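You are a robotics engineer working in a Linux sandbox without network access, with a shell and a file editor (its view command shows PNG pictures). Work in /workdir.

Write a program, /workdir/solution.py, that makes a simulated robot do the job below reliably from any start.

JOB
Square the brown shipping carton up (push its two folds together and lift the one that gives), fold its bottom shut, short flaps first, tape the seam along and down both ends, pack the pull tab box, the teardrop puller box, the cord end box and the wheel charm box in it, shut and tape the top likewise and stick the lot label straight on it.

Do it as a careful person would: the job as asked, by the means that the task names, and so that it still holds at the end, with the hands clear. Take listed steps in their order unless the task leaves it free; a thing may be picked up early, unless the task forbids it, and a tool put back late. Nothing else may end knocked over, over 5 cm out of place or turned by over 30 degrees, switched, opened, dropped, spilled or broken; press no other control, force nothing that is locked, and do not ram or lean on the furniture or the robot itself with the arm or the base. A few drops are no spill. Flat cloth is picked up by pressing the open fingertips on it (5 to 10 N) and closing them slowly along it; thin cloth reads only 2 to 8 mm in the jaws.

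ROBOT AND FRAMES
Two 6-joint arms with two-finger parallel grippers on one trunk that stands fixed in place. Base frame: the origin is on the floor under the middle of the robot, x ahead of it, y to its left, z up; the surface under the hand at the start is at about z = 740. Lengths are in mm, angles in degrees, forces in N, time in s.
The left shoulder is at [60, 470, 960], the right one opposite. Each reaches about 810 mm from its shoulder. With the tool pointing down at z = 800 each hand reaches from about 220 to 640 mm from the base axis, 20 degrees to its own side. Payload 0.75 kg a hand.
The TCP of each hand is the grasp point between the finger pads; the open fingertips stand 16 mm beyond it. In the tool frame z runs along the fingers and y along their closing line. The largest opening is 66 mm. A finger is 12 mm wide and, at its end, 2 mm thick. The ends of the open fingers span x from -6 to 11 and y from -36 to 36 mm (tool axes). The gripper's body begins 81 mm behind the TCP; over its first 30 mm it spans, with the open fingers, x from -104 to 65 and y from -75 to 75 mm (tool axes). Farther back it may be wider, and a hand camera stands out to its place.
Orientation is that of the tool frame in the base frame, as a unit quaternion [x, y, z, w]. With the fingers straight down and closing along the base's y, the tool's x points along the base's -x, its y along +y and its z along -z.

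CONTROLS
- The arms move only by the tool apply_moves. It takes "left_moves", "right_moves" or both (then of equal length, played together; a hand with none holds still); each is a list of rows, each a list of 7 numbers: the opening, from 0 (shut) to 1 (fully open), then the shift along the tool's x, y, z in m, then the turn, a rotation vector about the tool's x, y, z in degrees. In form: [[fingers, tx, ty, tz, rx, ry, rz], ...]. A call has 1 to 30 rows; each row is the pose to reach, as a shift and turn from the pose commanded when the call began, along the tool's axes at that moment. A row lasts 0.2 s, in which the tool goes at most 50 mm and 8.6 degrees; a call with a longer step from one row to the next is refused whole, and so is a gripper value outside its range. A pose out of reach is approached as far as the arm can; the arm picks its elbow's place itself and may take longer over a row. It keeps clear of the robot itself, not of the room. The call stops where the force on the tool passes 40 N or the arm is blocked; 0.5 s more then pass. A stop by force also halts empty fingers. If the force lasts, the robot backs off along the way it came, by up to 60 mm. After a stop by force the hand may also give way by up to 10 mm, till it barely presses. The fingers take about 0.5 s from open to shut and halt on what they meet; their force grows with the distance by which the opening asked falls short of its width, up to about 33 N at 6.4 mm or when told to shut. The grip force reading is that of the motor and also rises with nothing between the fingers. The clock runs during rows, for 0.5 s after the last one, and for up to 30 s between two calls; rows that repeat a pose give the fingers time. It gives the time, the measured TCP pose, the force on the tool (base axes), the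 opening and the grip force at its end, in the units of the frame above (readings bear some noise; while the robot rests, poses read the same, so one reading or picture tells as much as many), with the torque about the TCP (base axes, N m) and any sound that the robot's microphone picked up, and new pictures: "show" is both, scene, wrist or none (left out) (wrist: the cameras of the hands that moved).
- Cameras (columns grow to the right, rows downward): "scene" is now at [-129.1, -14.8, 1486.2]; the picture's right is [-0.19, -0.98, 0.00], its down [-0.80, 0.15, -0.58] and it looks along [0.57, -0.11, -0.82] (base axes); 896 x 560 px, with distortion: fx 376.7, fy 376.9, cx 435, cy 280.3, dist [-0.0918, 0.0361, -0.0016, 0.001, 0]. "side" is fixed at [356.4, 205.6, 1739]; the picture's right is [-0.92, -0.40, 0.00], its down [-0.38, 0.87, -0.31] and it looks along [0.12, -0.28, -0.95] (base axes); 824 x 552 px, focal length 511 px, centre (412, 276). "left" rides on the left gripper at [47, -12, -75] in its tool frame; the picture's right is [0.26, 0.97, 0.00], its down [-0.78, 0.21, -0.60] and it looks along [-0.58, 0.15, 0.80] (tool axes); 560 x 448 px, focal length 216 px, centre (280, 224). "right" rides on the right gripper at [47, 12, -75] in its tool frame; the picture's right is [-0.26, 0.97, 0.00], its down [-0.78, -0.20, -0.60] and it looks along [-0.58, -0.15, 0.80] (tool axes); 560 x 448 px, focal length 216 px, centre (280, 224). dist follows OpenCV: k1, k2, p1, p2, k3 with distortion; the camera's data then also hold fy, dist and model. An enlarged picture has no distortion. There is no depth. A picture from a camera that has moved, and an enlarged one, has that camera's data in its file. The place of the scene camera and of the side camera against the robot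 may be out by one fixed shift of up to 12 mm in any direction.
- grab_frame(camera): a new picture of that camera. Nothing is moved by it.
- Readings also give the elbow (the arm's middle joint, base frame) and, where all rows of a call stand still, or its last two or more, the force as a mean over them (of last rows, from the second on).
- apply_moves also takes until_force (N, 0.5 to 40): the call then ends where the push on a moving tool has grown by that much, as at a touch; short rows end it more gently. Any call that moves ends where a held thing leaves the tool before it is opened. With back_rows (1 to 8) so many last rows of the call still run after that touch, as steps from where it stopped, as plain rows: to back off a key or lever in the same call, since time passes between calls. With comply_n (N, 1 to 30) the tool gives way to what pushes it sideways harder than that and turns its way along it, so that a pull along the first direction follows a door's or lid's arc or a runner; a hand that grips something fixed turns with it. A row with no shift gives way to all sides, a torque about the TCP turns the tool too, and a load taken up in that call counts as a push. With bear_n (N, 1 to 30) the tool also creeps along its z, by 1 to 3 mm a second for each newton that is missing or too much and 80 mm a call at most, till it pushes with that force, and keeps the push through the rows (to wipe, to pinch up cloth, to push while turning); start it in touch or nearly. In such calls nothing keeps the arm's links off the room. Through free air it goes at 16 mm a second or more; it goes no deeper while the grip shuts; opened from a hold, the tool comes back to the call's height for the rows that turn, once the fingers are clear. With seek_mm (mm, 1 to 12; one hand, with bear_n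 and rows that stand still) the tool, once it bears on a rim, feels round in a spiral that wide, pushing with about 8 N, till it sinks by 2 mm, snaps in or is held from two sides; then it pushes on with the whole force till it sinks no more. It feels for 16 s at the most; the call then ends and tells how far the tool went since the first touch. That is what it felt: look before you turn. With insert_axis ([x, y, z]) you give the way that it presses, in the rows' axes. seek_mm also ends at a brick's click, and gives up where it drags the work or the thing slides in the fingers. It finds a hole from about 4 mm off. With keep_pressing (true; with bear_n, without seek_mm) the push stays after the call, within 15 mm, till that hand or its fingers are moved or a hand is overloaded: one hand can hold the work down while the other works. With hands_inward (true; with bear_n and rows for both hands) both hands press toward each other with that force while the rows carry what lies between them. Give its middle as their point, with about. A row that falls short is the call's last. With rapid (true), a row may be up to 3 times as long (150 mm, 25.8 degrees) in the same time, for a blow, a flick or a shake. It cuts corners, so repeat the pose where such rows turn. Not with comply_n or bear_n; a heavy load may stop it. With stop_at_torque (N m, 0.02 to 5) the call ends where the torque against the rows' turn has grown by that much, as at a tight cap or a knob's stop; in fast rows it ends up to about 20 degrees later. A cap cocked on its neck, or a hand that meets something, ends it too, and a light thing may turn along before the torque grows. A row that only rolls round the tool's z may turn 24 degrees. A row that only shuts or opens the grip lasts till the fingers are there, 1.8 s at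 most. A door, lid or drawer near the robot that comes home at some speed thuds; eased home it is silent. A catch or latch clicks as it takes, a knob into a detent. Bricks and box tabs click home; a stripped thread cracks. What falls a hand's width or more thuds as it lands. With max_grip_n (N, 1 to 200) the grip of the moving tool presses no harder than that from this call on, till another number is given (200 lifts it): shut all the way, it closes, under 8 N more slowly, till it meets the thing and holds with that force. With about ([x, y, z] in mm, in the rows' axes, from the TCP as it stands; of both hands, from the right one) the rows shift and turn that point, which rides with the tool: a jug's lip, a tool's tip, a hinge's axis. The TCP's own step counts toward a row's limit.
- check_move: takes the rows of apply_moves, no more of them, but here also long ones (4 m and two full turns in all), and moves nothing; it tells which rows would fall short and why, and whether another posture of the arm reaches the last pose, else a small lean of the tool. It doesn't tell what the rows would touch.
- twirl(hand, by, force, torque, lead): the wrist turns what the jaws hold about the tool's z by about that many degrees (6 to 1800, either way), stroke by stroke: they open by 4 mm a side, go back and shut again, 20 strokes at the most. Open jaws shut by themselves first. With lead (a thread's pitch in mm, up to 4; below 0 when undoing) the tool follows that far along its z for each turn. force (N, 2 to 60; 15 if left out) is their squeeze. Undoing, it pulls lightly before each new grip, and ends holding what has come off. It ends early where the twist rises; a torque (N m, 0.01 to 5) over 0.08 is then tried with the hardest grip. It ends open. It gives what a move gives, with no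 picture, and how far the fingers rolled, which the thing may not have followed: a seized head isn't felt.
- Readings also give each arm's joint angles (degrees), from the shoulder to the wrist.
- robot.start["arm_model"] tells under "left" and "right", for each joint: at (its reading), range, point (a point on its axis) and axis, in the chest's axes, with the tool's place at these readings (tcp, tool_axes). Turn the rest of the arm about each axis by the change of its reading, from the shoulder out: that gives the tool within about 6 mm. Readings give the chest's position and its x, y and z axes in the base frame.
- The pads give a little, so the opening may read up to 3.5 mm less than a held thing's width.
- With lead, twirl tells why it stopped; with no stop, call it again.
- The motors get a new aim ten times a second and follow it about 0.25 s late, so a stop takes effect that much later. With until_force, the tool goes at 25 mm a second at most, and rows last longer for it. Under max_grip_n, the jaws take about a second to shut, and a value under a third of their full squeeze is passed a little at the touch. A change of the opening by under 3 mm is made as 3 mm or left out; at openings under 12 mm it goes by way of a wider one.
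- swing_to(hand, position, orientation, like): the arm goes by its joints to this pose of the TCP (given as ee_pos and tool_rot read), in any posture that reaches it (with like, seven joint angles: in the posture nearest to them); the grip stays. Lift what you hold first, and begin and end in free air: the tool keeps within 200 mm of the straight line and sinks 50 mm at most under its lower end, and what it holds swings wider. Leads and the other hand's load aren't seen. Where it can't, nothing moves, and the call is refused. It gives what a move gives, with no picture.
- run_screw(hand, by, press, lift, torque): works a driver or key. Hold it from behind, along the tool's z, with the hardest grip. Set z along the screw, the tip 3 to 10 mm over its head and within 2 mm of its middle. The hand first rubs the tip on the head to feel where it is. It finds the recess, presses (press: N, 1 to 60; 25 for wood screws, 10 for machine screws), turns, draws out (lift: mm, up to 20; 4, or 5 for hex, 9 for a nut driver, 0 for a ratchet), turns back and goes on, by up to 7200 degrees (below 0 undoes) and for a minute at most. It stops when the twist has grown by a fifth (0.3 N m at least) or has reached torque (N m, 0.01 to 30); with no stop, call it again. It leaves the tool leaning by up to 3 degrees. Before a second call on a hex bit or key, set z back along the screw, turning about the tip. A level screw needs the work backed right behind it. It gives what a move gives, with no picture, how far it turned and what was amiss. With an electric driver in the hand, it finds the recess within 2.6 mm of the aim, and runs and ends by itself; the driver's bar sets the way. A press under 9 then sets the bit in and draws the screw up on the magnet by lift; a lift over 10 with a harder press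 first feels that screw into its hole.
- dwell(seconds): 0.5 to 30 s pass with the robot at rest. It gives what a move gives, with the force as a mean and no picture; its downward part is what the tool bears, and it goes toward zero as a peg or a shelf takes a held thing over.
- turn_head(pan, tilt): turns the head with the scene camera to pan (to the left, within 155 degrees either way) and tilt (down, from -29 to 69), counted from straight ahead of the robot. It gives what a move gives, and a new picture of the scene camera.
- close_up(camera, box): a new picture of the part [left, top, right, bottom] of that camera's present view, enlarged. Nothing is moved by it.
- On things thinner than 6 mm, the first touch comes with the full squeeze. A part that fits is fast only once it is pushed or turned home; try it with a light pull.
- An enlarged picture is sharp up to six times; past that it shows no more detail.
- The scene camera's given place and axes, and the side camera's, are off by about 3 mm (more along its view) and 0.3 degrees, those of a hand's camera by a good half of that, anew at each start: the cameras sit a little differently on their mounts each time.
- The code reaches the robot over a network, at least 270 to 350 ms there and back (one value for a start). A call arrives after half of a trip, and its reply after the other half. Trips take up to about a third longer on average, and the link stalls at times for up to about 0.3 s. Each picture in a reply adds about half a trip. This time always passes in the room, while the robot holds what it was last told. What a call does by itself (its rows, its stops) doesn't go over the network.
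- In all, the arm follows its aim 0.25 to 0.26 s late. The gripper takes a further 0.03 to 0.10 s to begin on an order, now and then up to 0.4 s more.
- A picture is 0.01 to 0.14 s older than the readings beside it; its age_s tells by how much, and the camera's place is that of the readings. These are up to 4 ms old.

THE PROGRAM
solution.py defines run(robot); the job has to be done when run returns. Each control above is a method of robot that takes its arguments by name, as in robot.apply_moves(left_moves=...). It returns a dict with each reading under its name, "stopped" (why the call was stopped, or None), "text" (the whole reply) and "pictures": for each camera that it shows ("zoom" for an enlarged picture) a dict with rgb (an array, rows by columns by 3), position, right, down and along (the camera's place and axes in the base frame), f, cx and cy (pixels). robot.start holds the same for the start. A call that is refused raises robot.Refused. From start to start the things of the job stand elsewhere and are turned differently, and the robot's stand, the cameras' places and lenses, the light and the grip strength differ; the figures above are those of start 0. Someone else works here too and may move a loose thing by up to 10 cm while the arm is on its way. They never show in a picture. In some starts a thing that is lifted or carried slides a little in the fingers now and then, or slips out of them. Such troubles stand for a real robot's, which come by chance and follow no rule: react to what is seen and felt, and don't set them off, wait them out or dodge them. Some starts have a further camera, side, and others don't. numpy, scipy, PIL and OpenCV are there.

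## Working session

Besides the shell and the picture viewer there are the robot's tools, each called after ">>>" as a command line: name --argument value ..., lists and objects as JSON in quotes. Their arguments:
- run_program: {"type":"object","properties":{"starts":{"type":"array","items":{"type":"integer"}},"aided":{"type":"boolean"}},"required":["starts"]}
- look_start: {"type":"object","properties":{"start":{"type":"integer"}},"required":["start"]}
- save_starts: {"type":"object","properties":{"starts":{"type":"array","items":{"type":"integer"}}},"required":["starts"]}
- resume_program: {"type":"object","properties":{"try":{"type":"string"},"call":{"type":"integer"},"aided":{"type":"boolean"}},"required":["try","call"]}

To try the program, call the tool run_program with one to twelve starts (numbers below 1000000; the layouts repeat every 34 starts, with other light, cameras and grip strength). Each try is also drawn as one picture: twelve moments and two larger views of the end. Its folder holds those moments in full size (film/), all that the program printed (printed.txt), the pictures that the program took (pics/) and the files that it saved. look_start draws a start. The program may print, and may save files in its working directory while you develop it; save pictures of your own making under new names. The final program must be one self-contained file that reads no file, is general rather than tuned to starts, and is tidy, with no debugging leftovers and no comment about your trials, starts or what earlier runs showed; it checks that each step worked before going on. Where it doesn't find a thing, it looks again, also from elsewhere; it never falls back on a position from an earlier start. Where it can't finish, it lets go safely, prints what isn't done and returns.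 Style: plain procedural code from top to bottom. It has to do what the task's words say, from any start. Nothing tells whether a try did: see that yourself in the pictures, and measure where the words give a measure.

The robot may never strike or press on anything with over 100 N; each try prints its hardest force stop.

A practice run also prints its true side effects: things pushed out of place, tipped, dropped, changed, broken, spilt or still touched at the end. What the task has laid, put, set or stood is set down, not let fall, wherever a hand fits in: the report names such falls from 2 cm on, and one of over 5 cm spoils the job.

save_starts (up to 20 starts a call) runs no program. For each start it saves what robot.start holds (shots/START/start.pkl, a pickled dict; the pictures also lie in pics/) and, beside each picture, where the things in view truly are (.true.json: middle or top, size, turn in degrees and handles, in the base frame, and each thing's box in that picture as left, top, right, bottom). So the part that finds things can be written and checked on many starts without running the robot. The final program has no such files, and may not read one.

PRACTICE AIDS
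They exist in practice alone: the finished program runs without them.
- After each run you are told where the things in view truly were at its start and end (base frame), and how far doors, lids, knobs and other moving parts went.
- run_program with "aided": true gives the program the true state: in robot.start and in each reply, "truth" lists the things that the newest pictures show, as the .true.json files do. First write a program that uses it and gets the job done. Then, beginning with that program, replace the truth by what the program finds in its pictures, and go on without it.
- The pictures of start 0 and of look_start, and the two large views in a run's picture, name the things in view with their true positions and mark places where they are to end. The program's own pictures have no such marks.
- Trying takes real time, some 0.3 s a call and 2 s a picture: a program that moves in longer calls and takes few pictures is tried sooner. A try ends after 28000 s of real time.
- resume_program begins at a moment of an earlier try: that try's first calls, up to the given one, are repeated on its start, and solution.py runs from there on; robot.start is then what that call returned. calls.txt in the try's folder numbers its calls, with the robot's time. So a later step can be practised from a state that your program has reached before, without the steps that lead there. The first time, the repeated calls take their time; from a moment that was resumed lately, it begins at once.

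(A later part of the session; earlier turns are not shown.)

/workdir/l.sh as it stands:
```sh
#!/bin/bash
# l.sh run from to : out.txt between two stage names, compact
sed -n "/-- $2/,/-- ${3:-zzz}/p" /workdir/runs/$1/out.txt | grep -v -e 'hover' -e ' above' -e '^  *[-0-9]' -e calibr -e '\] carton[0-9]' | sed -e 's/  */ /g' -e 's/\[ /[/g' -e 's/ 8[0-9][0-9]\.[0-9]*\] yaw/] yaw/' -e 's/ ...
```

View /workdir/v/a.png

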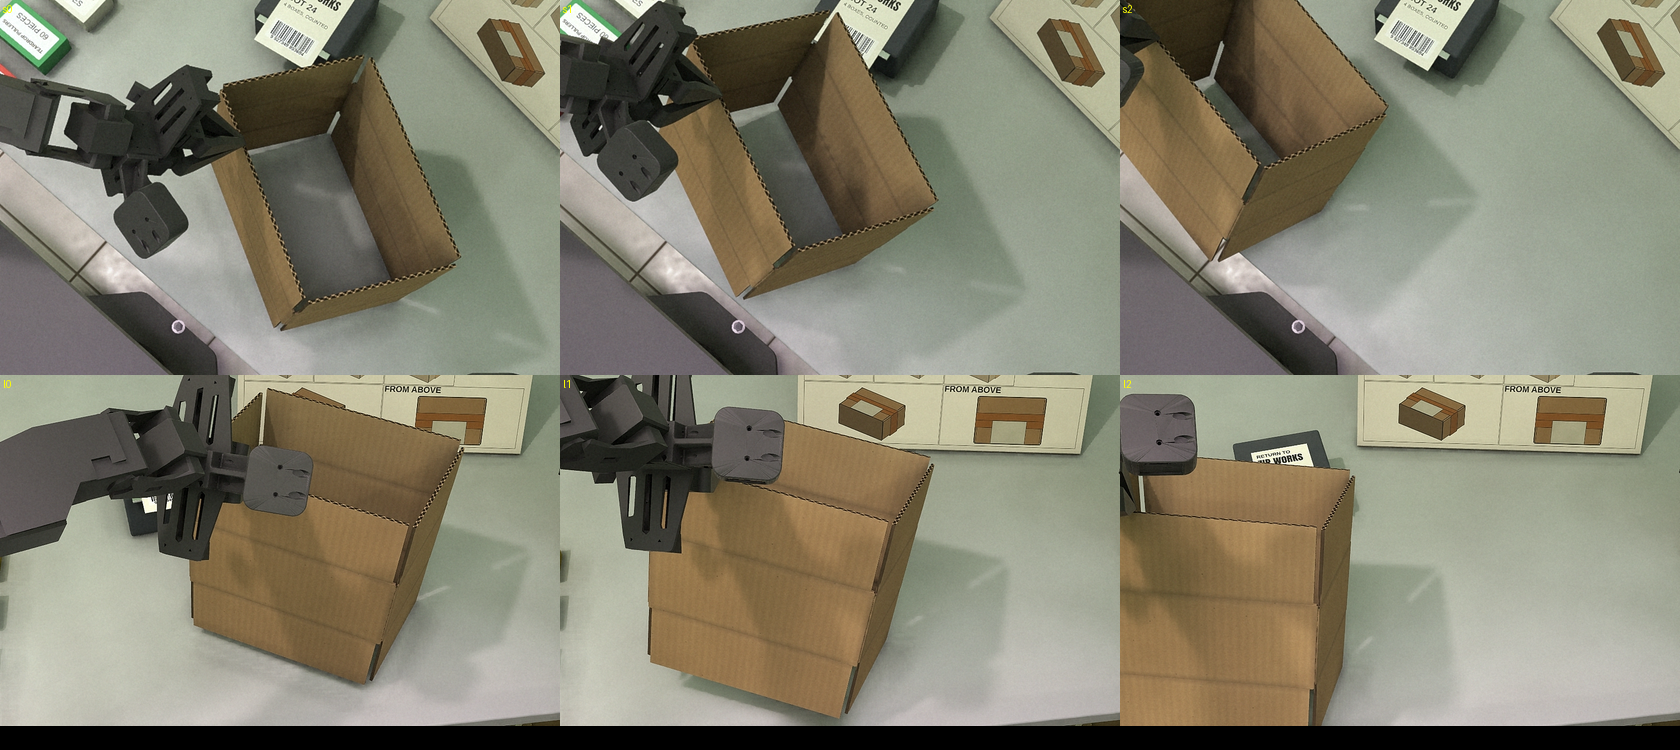

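```bash
cd /workdir && wc -l dev/*.py && cat b.sh r.sh k.sh
```

```text
     1 dev/_state.py
    30 dev/c1.py
    39 dev/c2.py
    55 dev/cal1.py
   361 dev/core.py
   168 dev/dbg.py
    62 dev/dry.py
    13 dev/e1.py
    14 dev/e10.py
    16 dev/e11.py
    19 dev/e12.py
    26 dev/e13.py
    29 dev/e14.py
    33 dev/e15.py
    35 dev/e16.py
    33 dev/e17.py
    27 dev/e18.py
    18 dev/e19.py
    14 dev/e2.py
     7 dev/e20.py
    37 dev/e21.py
    15 dev/e22.py
     9 dev/e23.py
     9 dev/e24.py
    14 dev/e25.py
     7 dev/e26.py
    25 dev/e27.py
    18 dev/e28.py
    26 dev/e29.py
    17 dev/e3.py
    20 dev/e30.py
    38 dev/e31.py
    26 dev/e32.py
    32 dev/e33.py
    16 dev/e34.py
    12 dev/e35.py
    38 dev/e36.py
    27 dev/e37.py
    14 dev/e38.py
    18 dev/e4.py
    15 dev/e5.py
    20 dev/e6.py
    43 dev/e7.py
    16 dev/e8.py
    39 dev/e9.py
    11 dev/ed.py
   270 dev/find.py
    18 dev/fitk.py
    31 dev/fric.py
    14 dev/kin.py
    20 dev/lay.py
   137 dev/lib0.py
    14 dev/m1.py
    70 dev/m2.py
    10 dev/mont.py
    12 dev/off.py
    17 dev/offl.py
    30 dev/ol.py
   376 dev/prep.py
    18 dev/rect.py
    28 dev/srch.py
    27 dev/srch2.py
    42 dev/srch3.py
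   496 dev/steps.py
    11 dev/sweep.py
    48 dev/t1.py
    14 dev/t10.py
    32 dev/t11.py
    13 dev/t12.py
    10 dev/t13.py
    11 dev/t14.py
    10 dev/t15.py
    14 dev/t2.py
    23 dev/t3.py
    11 dev/t4.py
    14 dev/t5.py
    21 dev/t6.py
    23 dev/t7.py
    14 dev/t8.py
    12 dev/t9.py
     7 dev/tp.py
   167 dev/vision.py
   119 dev/vision0.py
  3766 total
#!/bin/bash
# b.sh files... : build solution.py from core + dbg + given dev files
cd /workdir; f=""; for x in "$@"; do f="$f dev/$x.py"; done; cat dev/core.py dev/dbg.py $f > solution.py; python3 -m py_compile solution.py
#!/bin/bash
# r.sh [UNTIL=stage] run:mark ... : build solution.py for resumes at these marks; prints the call numbers
cd /workdir
python3 - "$@" > dev/_state.py <<'P'
import sys,glob,json
S=[]
for a in sys.argv[1:]:
    if '=' in a: print('%s=%r'%tuple(a.split('='))); continue
    run,mk=a.split(':'); d=sorted(glob.glob(f'/workdir/runs/{run}*'),key=len)[0]
    L=[l for l in open(d+'/marks.txt') if l.split()[0]==mk][-1]; st=json.loads(L.split(' ',1)[1]); S.append(st)
    print(d.split('/')[-1],[l.strip() for l in open(d+'/calls.txt') if 'dwell' in l and abs(float(l.split()[1])-st['time'])<.6],file=sys.stderr)
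print('STATES=%r'%S)
P
./b.sh _state vision find steps prep m2
#!/bin/bash
# k.sh run from [to]
./l.sh "$@" | sed -E 's/ (bbf|fbf|lbf|rbf)=90//g; s/ (btf|ftf|ltf|rtf)=90//g; s/ \| L \[[^]]*\]//'
```

```bash
cd /workdir && cat dev/core.py
```

```text
import re
from functools import partial

import numpy as np
import cv2
from scipy.spatial.transform import Rotation

HANDS = ('left', 'right')
JOINTS = [0, 1, 3, 4, 5, 6]
TABLE = 740.0
FULL_STRETCH = 592

# Joint servos: stiffness (N m / rad), droop under the arm's weight (deg / N m), friction band (deg).
STIFFNESS = np.array([65, 265, 230, 10, 37, 10.0])
DROOP = np.array([0, .11, .11, .35, .15, 0])
FRICTION = np.array([.13, .25, .48, .2, .25, .24])
FRICTION_PER_LOAD = np.array([0, .055, 0, .1, .1, 0])

bot = None
arm = {}
latest = {}


class Trouble(Exception):
    """A step did not go as planned."""


# ---------------------------------------------------------------- geometry

def vec(*a):
    return np.array(a if len(a) > 1 else a[0], float)


def unit(v):
    return vec(v) / np.linalg.norm(v)


def rot(v):
    return Rotation.from_rotvec(np.radians(vec(v))).as_matrix()


def rotvec(R):
    return np.degrees(Rotation.from_matrix(R).as_rotvec())


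def rx(a):
    return rot([a, 0, 0])


def ry(a):
    return rot([0, a, 0])


def rz(a):
    return vec([cosd(a), -sind(a), 0], [sind(a), cosd(a), 0], [0, 0, 1])


def axes(z, y):
    """Tool orientation with the fingers along z and the closing line nearest to y."""
    z = unit(z)
    y = unit(vec(y) - z * (vec(y) @ z))
    return np.column_stack([np.cross(y, z), y, z])


def between(start, goal, f):
    return vec(start) + (vec(goal) - start) * f


def sind(a):
    return np.sin(np.radians(a))


def cosd(a):
    return np.cos(np.radians(a))


DOWN = axes([0, 0, -1], [0, 1, 0])
UP = vec(0, 0, 1)


# ---------------------------------------------------------------- arms

def forward(h, q):
    """Tool place, tool axes, and the joints' points and axes at these true joint angles."""
    a = arm[h]
    R, t, points, lines = np.eye(3), a['chest'].copy(), [], []
    for c, u, K, angle in zip(a['points'], a['axes'], a['cross'], np.radians(q - a['zero'])):
        points.append(R @ c + t)
        lines.append(R @ u)
        Q = np.eye(3) + np.sin(angle) * K + (1 - np.cos(angle)) * K @ K
        t = t + R @ (c - Q @ c)
        R = R @ Q
    return R @ a['tcp'] + t, R @ a['tool'], vec(points), vec(lines)


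def joint_step(state, p, R):
    """Joint change (deg) that takes the arm from this state toward a pose, and how far off it is."""
    p0, R0, points, lines = state
    miss = np.r_[p - p0, np.radians(rotvec(R @ R0.T)) * 200]
    J = np.vstack([np.cross(lines, p0 - points).T, lines.T * 200])
    return np.degrees(J.T @ np.linalg.solve(J @ J.T + 30 * np.eye(6), miss)), np.linalg.norm(miss)


def inverse(h, p, R, q):
    for _ in range(25):
        step, miss = joint_step(forward(h, q), p, R)
        if miss < .1:
            break
        q = np.clip(q + step * min(1, 15 / np.abs(step).max()), *arm[h]['range'])
    return q, miss


def posture(h, p, R):
    """Joint angles for a tool pose, with the wrist bent the usual way."""
    wrist = p - 200 * R[:, 2] - arm[h]['shoulder']
    waist = np.degrees(np.arctan2(wrist[1], wrist[0])) * arm[h]['axes'][0][2]
    found = [inverse(h, p, R, vec(waist, 15, 90, forearm, 60, roll)) for forearm in (0, -100, 100) for roll in (0, -120, 120)]
    return min(found, key=lambda f: max(f[1], .5) + 5 * (f[0][4] < 0))[0]


def weight_torque(p, R, points, lines):
    torque = np.cross(lines, p - 120 * R[:, 2] - points)[:, 2] * .012
    torque[:3] += np.cross(lines, (points[2] + points[4]) / 2 - points)[:3, 2] * .01
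    torque[1] += np.cross(lines[1], points[2] - points[1])[2] * .008
    return torque


def command_for(h, p, R, push):
    """The pose to command so that the soft arm gets to (p, R) and pushes there with that force."""
    a = arm[h]
    q, _ = inverse(h, p, R, a['q'])
    a['side'] = np.clip(a['side'] + (q - a['q']) / .08, -1, 1)
    a['trim'] *= np.exp(-np.abs(q - a['q']).max() / 40)
    a['q'] = q
    p0, R0, points, lines = forward(h, q)
    weight = weight_torque(p0, R0, points, lines)
    torque = np.cross(lines, p0 + R0 @ a['contact'] - points) @ push / 1000
    torque += np.cross(lines, p0 + R0 @ a['load_at'] - points)[:, 2] * a['load'] / 1000
    lead = DROOP * weight + a['side'] * (FRICTION + FRICTION_PER_LOAD * np.abs(weight))
    p1, R1, _, _ = forward(h, q - a['offset'] + lead + a['trim'] + np.degrees(torque / STIFFNESS))
    p, R = p + p1 - p0 - a['shift'], R1 @ R0.T @ R
    stretch = p - 200 * R[:, 2] - a['shoulder']
    return p - stretch * max(0, 1 - FULL_STRETCH / np.linalg.norm(stretch)), R


def take_readings(reply):
    """Notes a reply; the hands' poses are corrected by the joints' offsets and the arm's shift."""
    latest.clear()
    latest.update(reply)
    for h in HANDS:
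        a = arm[h]
        a['read'] = vec(reply[h + '_ee_pos']), Rotation.from_quat(reply[h + '_tool_rot']).as_matrix()
        q = vec(reply[h + '_joint angles'])[JOINTS]
        (p0, R0, _, _), (p1, R1, _, _) = forward(h, q), forward(h, q + a['offset'])
        a.update(at=a['read'][0] + p1 - p0 + a['shift'], facing=R1 @ R0.T @ a['read'][1], angles=q + a['offset'],
                 force=vec(reply[h + '_wrist_force']), width=reply[h + '_gripper_width'])
    return reply


def adopt(h):
    """Plan on from where the hand is read to be."""
    a = arm[h]
    a.update(p=a['at'].copy(), R=a['facing'].copy(), q=a['angles'].copy(), push=np.zeros(3),
             side=np.zeros(6), trim=np.zeros(6))


def restart(h):
    """Commands the pose where the hand is, so that the commanded pose is known again."""
    a = arm[h]
    adopt(h)
    p, R = command_for(h, a['p'], a['R'], a['push'])
    try:
        take_readings(bot.swing_to(hand=h, position=p.tolist(), orientation=Rotation.from_matrix(R).as_quat().tolist(),
                                   like=list(map(float, latest[h + '_joint angles']))))
        a['sent'] = a['read'] if latest['stopped'] else (p, R)
    except bot.Refused:
        a['sent'] = a['read']


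def start_arms(robot):
    global bot
    bot = robot
    for h in HANDS:
        m = robot.start['arm_model'][h]
        pick = lambda key: vec([m[key][j] for j in JOINTS])
        lines = vec([unit(u) for u in pick('axis')])
        arm[h] = dict(chest=vec(robot.start['chest position']), points=pick('point'), axes=lines, zero=pick('at'),
                      cross=[np.cross(np.eye(3), u) for u in lines], range=pick('range').T, tcp=vec(m['tcp']),
                      tool=vec(m['tool_axes']).T, contact=vec(2.5, 0, 16), load=0.0, load_at=np.zeros(3),
                      offset=np.zeros(6), shift=np.zeros(3), holds=None, g=min(1.0, robot.start[h + '_gripper_width'] / 66))
        arm[h]['shoulder'] = arm[h]['chest'] + arm[h]['points'][1]
    take_readings(robot.start)


def to(p=None, R=None, g=None, push=None):
    """A way point: place of the hand's contact point, orientation, opening and push. None keeps each as it is."""
    return p, R, g, push


def via(h, p, R, g=None):
    """Way points for a straight line on which the wrist's joints turn evenly."""
    a = arm[h]
    start, turn = aim(h), posture(h, vec(p) - R @ a['contact'], R) - a['q']
    parts, ways = int(max(np.abs(turn).max() / 15, np.linalg.norm(p - start) / 45)) + 1, []
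    for f in np.arange(1, parts) / parts:
        q = a['q'] + turn * f
        for _ in range(5):
            place, facing, points, lines = forward(h, q)
            place = place + facing @ a['contact']
            q[:3] += np.degrees(np.linalg.solve(np.cross(lines[:3], place - points[:3]).T, between(start, p, f) - place)).clip(-15, 15)
            q[2] = max(q[2], 45)
        ways.append(to(place, facing, g))
    return ways + [to(p, R, g)]


def aim(h):
    """Where the hand's contact point is meant to be."""
    return arm[h]['p'] + arm[h]['R'] @ arm[h]['contact']


def point(h):
    """Where the hand's contact point is read to be."""
    return arm[h]['at'] + arm[h]['facing'] @ arm[h]['contact']


def send(rows, **options):
    """Plays rows of commanded poses, {hand: [(p, R, g)]}. A flap that leaves the jaws does not end them."""
    fine = {h: [] for h in rows}
    before = {h: arm[h]['sent'] for h in rows}
    for i in range(len(next(iter(rows.values())))):
        parts = int(max(max(np.linalg.norm(rows[h][i][0] - before[h][0]) / 48,
                            np.linalg.norm(rotvec(before[h][1].T @ rows[h][i][1])) / 8.4) for h in rows)) + 1
        for h in rows:
            (p0, R0), (p, R, g) = before[h], rows[h][i]
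            fine[h] += [(p0 + (p - p0) * k / parts, R0 @ rot(rotvec(R0.T @ R) * k / parts), g) for k in range(1, parts + 1)]
            before[h] = p, R
    count = len(next(iter(fine.values())))
    for i in range(0, count, 30):
        moves = {}
        for h in fine:
            p0, R0 = arm[h]['sent']
            moves[h + '_moves'] = [list(map(float, np.r_[g, R0.T @ (p - p0) / 1000, rotvec(R0.T @ R)]))
                                   for p, R, g in fine[h][i:i + 30]]
            arm[h]['sent'] = fine[h][min(i + 30, count) - 1][:2]
        why = take_readings(bot.apply_moves(**moves, **options))['stopped']
        if not why and 'out of reach' not in latest['text']:
            continue
        plans = {h: dict(arm[h]) for h in HANDS}
        for h in HANDS:
            restart(h)
        row = re.search(r'row (\d+)', why or '')
        if not (row and 'left the tool' in why):
            raise Trouble(why or 'a pose was out of reach')
        for h in HANDS:
            if arm[h]['holds'] and h + ' hand' in why:
                lost = arm[h]['holds']
                arm[h].update(holds=None, load=0.0)
                raise Trouble(f'the {lost} slipped out of the hand')
        done = i + int(row.group(1)) - 1
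        rest = {h: fine[h][done:] if h in fine else [plans[h]['sent'] + (plans[h]['g'],)] * (count - done) for h in HANDS}
        for h in HANDS:
            arm[h].update({key: plans[h][key] for key in ('p', 'R', 'q', 'push', 'side', 'trim')})
        return send(rest, **options)


def move(left=None, right=None, step=35, turn=7, **options):
    """Takes the hands through their way points, leg by leg together; step and turn are per row."""
    ways = {h: w if isinstance(w, list) else [w] for h, w in zip(HANDS, (left, right)) if w is not None}
    rows = {h: [] for h in ways}
    for i in range(max(map(len, ways.values()))):
        legs, count = {}, 1
        for h in ways:
            a = arm[h]
            p, R, g, push = ways[h][i] if i < len(ways[h]) else to()
            shift = np.zeros(3) if p is None else vec(p) - aim(h)
            spin = np.zeros(3) if R is None else rotvec(a['R'].T @ R)
            more = np.zeros(3) if push is None else vec(push) - a['push']
            a['g'] = a['g'] if g is None else g
            legs[h] = aim(h), shift, a['R'], spin, a['push'], more
            count = max(count, np.linalg.norm(shift) / step, np.linalg.norm(spin) / turn, np.linalg.norm(more) / 4)
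        count = int(np.ceil(count - 1e-6))
        for h, (p, shift, R, spin, push, more) in legs.items():
            a = arm[h]
            for f in np.arange(1, count + 1) / count:
                a['R'] = R @ rot(spin * f)
                a['p'] = p + shift * f - a['R'] @ a['contact']
                a['push'] = push + more * f
                rows[h].append(command_for(h, a['p'], a['R'], a['push']) + (a['g'],))
    return send(rows, **options)


def go(h, ways, **options):
    return move(**{h: ways}, **options)


def settle(*hands, within=1.0, tries=3):
    """Trims the commands of free hands until the readings agree with the plan."""
    for _ in range(tries):
        off = [h for h in hands if np.linalg.norm(point(h) - aim(h)) > within]
        if not off:
            break
        for h in off:
            a = arm[h]
            p, R, points, lines = forward(h, a['angles'])
            miss, _ = joint_step((a['at'], a['facing'], points, lines), a['p'], a['R'])
            way = np.where(np.abs(miss) > .05, np.sign(miss), a['side'])
            a['trim'] += np.clip(miss * np.where(way * a['side'] > .5, 1, .4), -3, 3)
            a['side'] = way
        move(**{h: [to(), to()] for h in off})


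def give(h, direction):
    """Millimetres that the hand's contact point yields per newton along a direction."""
    p, R, points, lines = forward(h, arm[h]['q'])
    lever = np.cross(lines, p + R @ arm[h]['contact'] - points) @ direction
    return np.sum(lever ** 2 / STIFFNESS) / 1000


def feel(ways, reach=40, hold=3, firm=4.5):
    """Steps the hands on, {hand: direction}, until each meets something; it then rests there with a light push."""
    todo, gone, free = list(ways), dict.fromkeys(ways, 0), {}
    while todo and min(gone[h] for h in todo) < reach:
        steps = {h: np.clip(6 * give(h, ways[h]), 3, 8) for h in todo}
        move(**{h: to(aim(h) + steps[h] * ways[h]) for h in todo}, step=8)
        for h in list(todo):
            gone[h] += steps[h]
            force = -arm[h]['force'] @ ways[h]
            free[h] = min(free.get(h, 7), force) if h in free else np.clip(force, 2, 7)
            short = lag(h) @ ways[h]
            if force > max(free[h], 2) + firm and short > 0:
                todo.remove(h)
                arm[h]['p'] = arm[h]['p'] - short * ways[h]
                arm[h]['q'] = inverse(h, arm[h]['p'], arm[h]['R'], arm[h]['q'])[0]
                arm[h]['push'] = hold * ways[h]
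    move(**{h: to() for h in ways})
    return not todo


def require(condition, otherwise):
    if not condition:
        raise Trouble(otherwise)


def lag(h):
    """How far the hand's contact point is held back from its aim."""
    return aim(h) - point(h)


def bear(h):
    """Moves a pushing hand's aim to where the surface is felt, so that the whole push arrives. Gives that shift."""
    way, start = unit(arm[h]['push']), aim(h)
    for _ in range(3):
        short = lag(h) @ way
        if abs(short) < 2.5:
            break
        go(h, [to(aim(h) - way * np.clip(short, -12, 12)), to()], step=6)
    return aim(h) - start


def heard(sound):
    return re.search(rf'heard:.*\b{sound}\b', latest['text']) is not None
```

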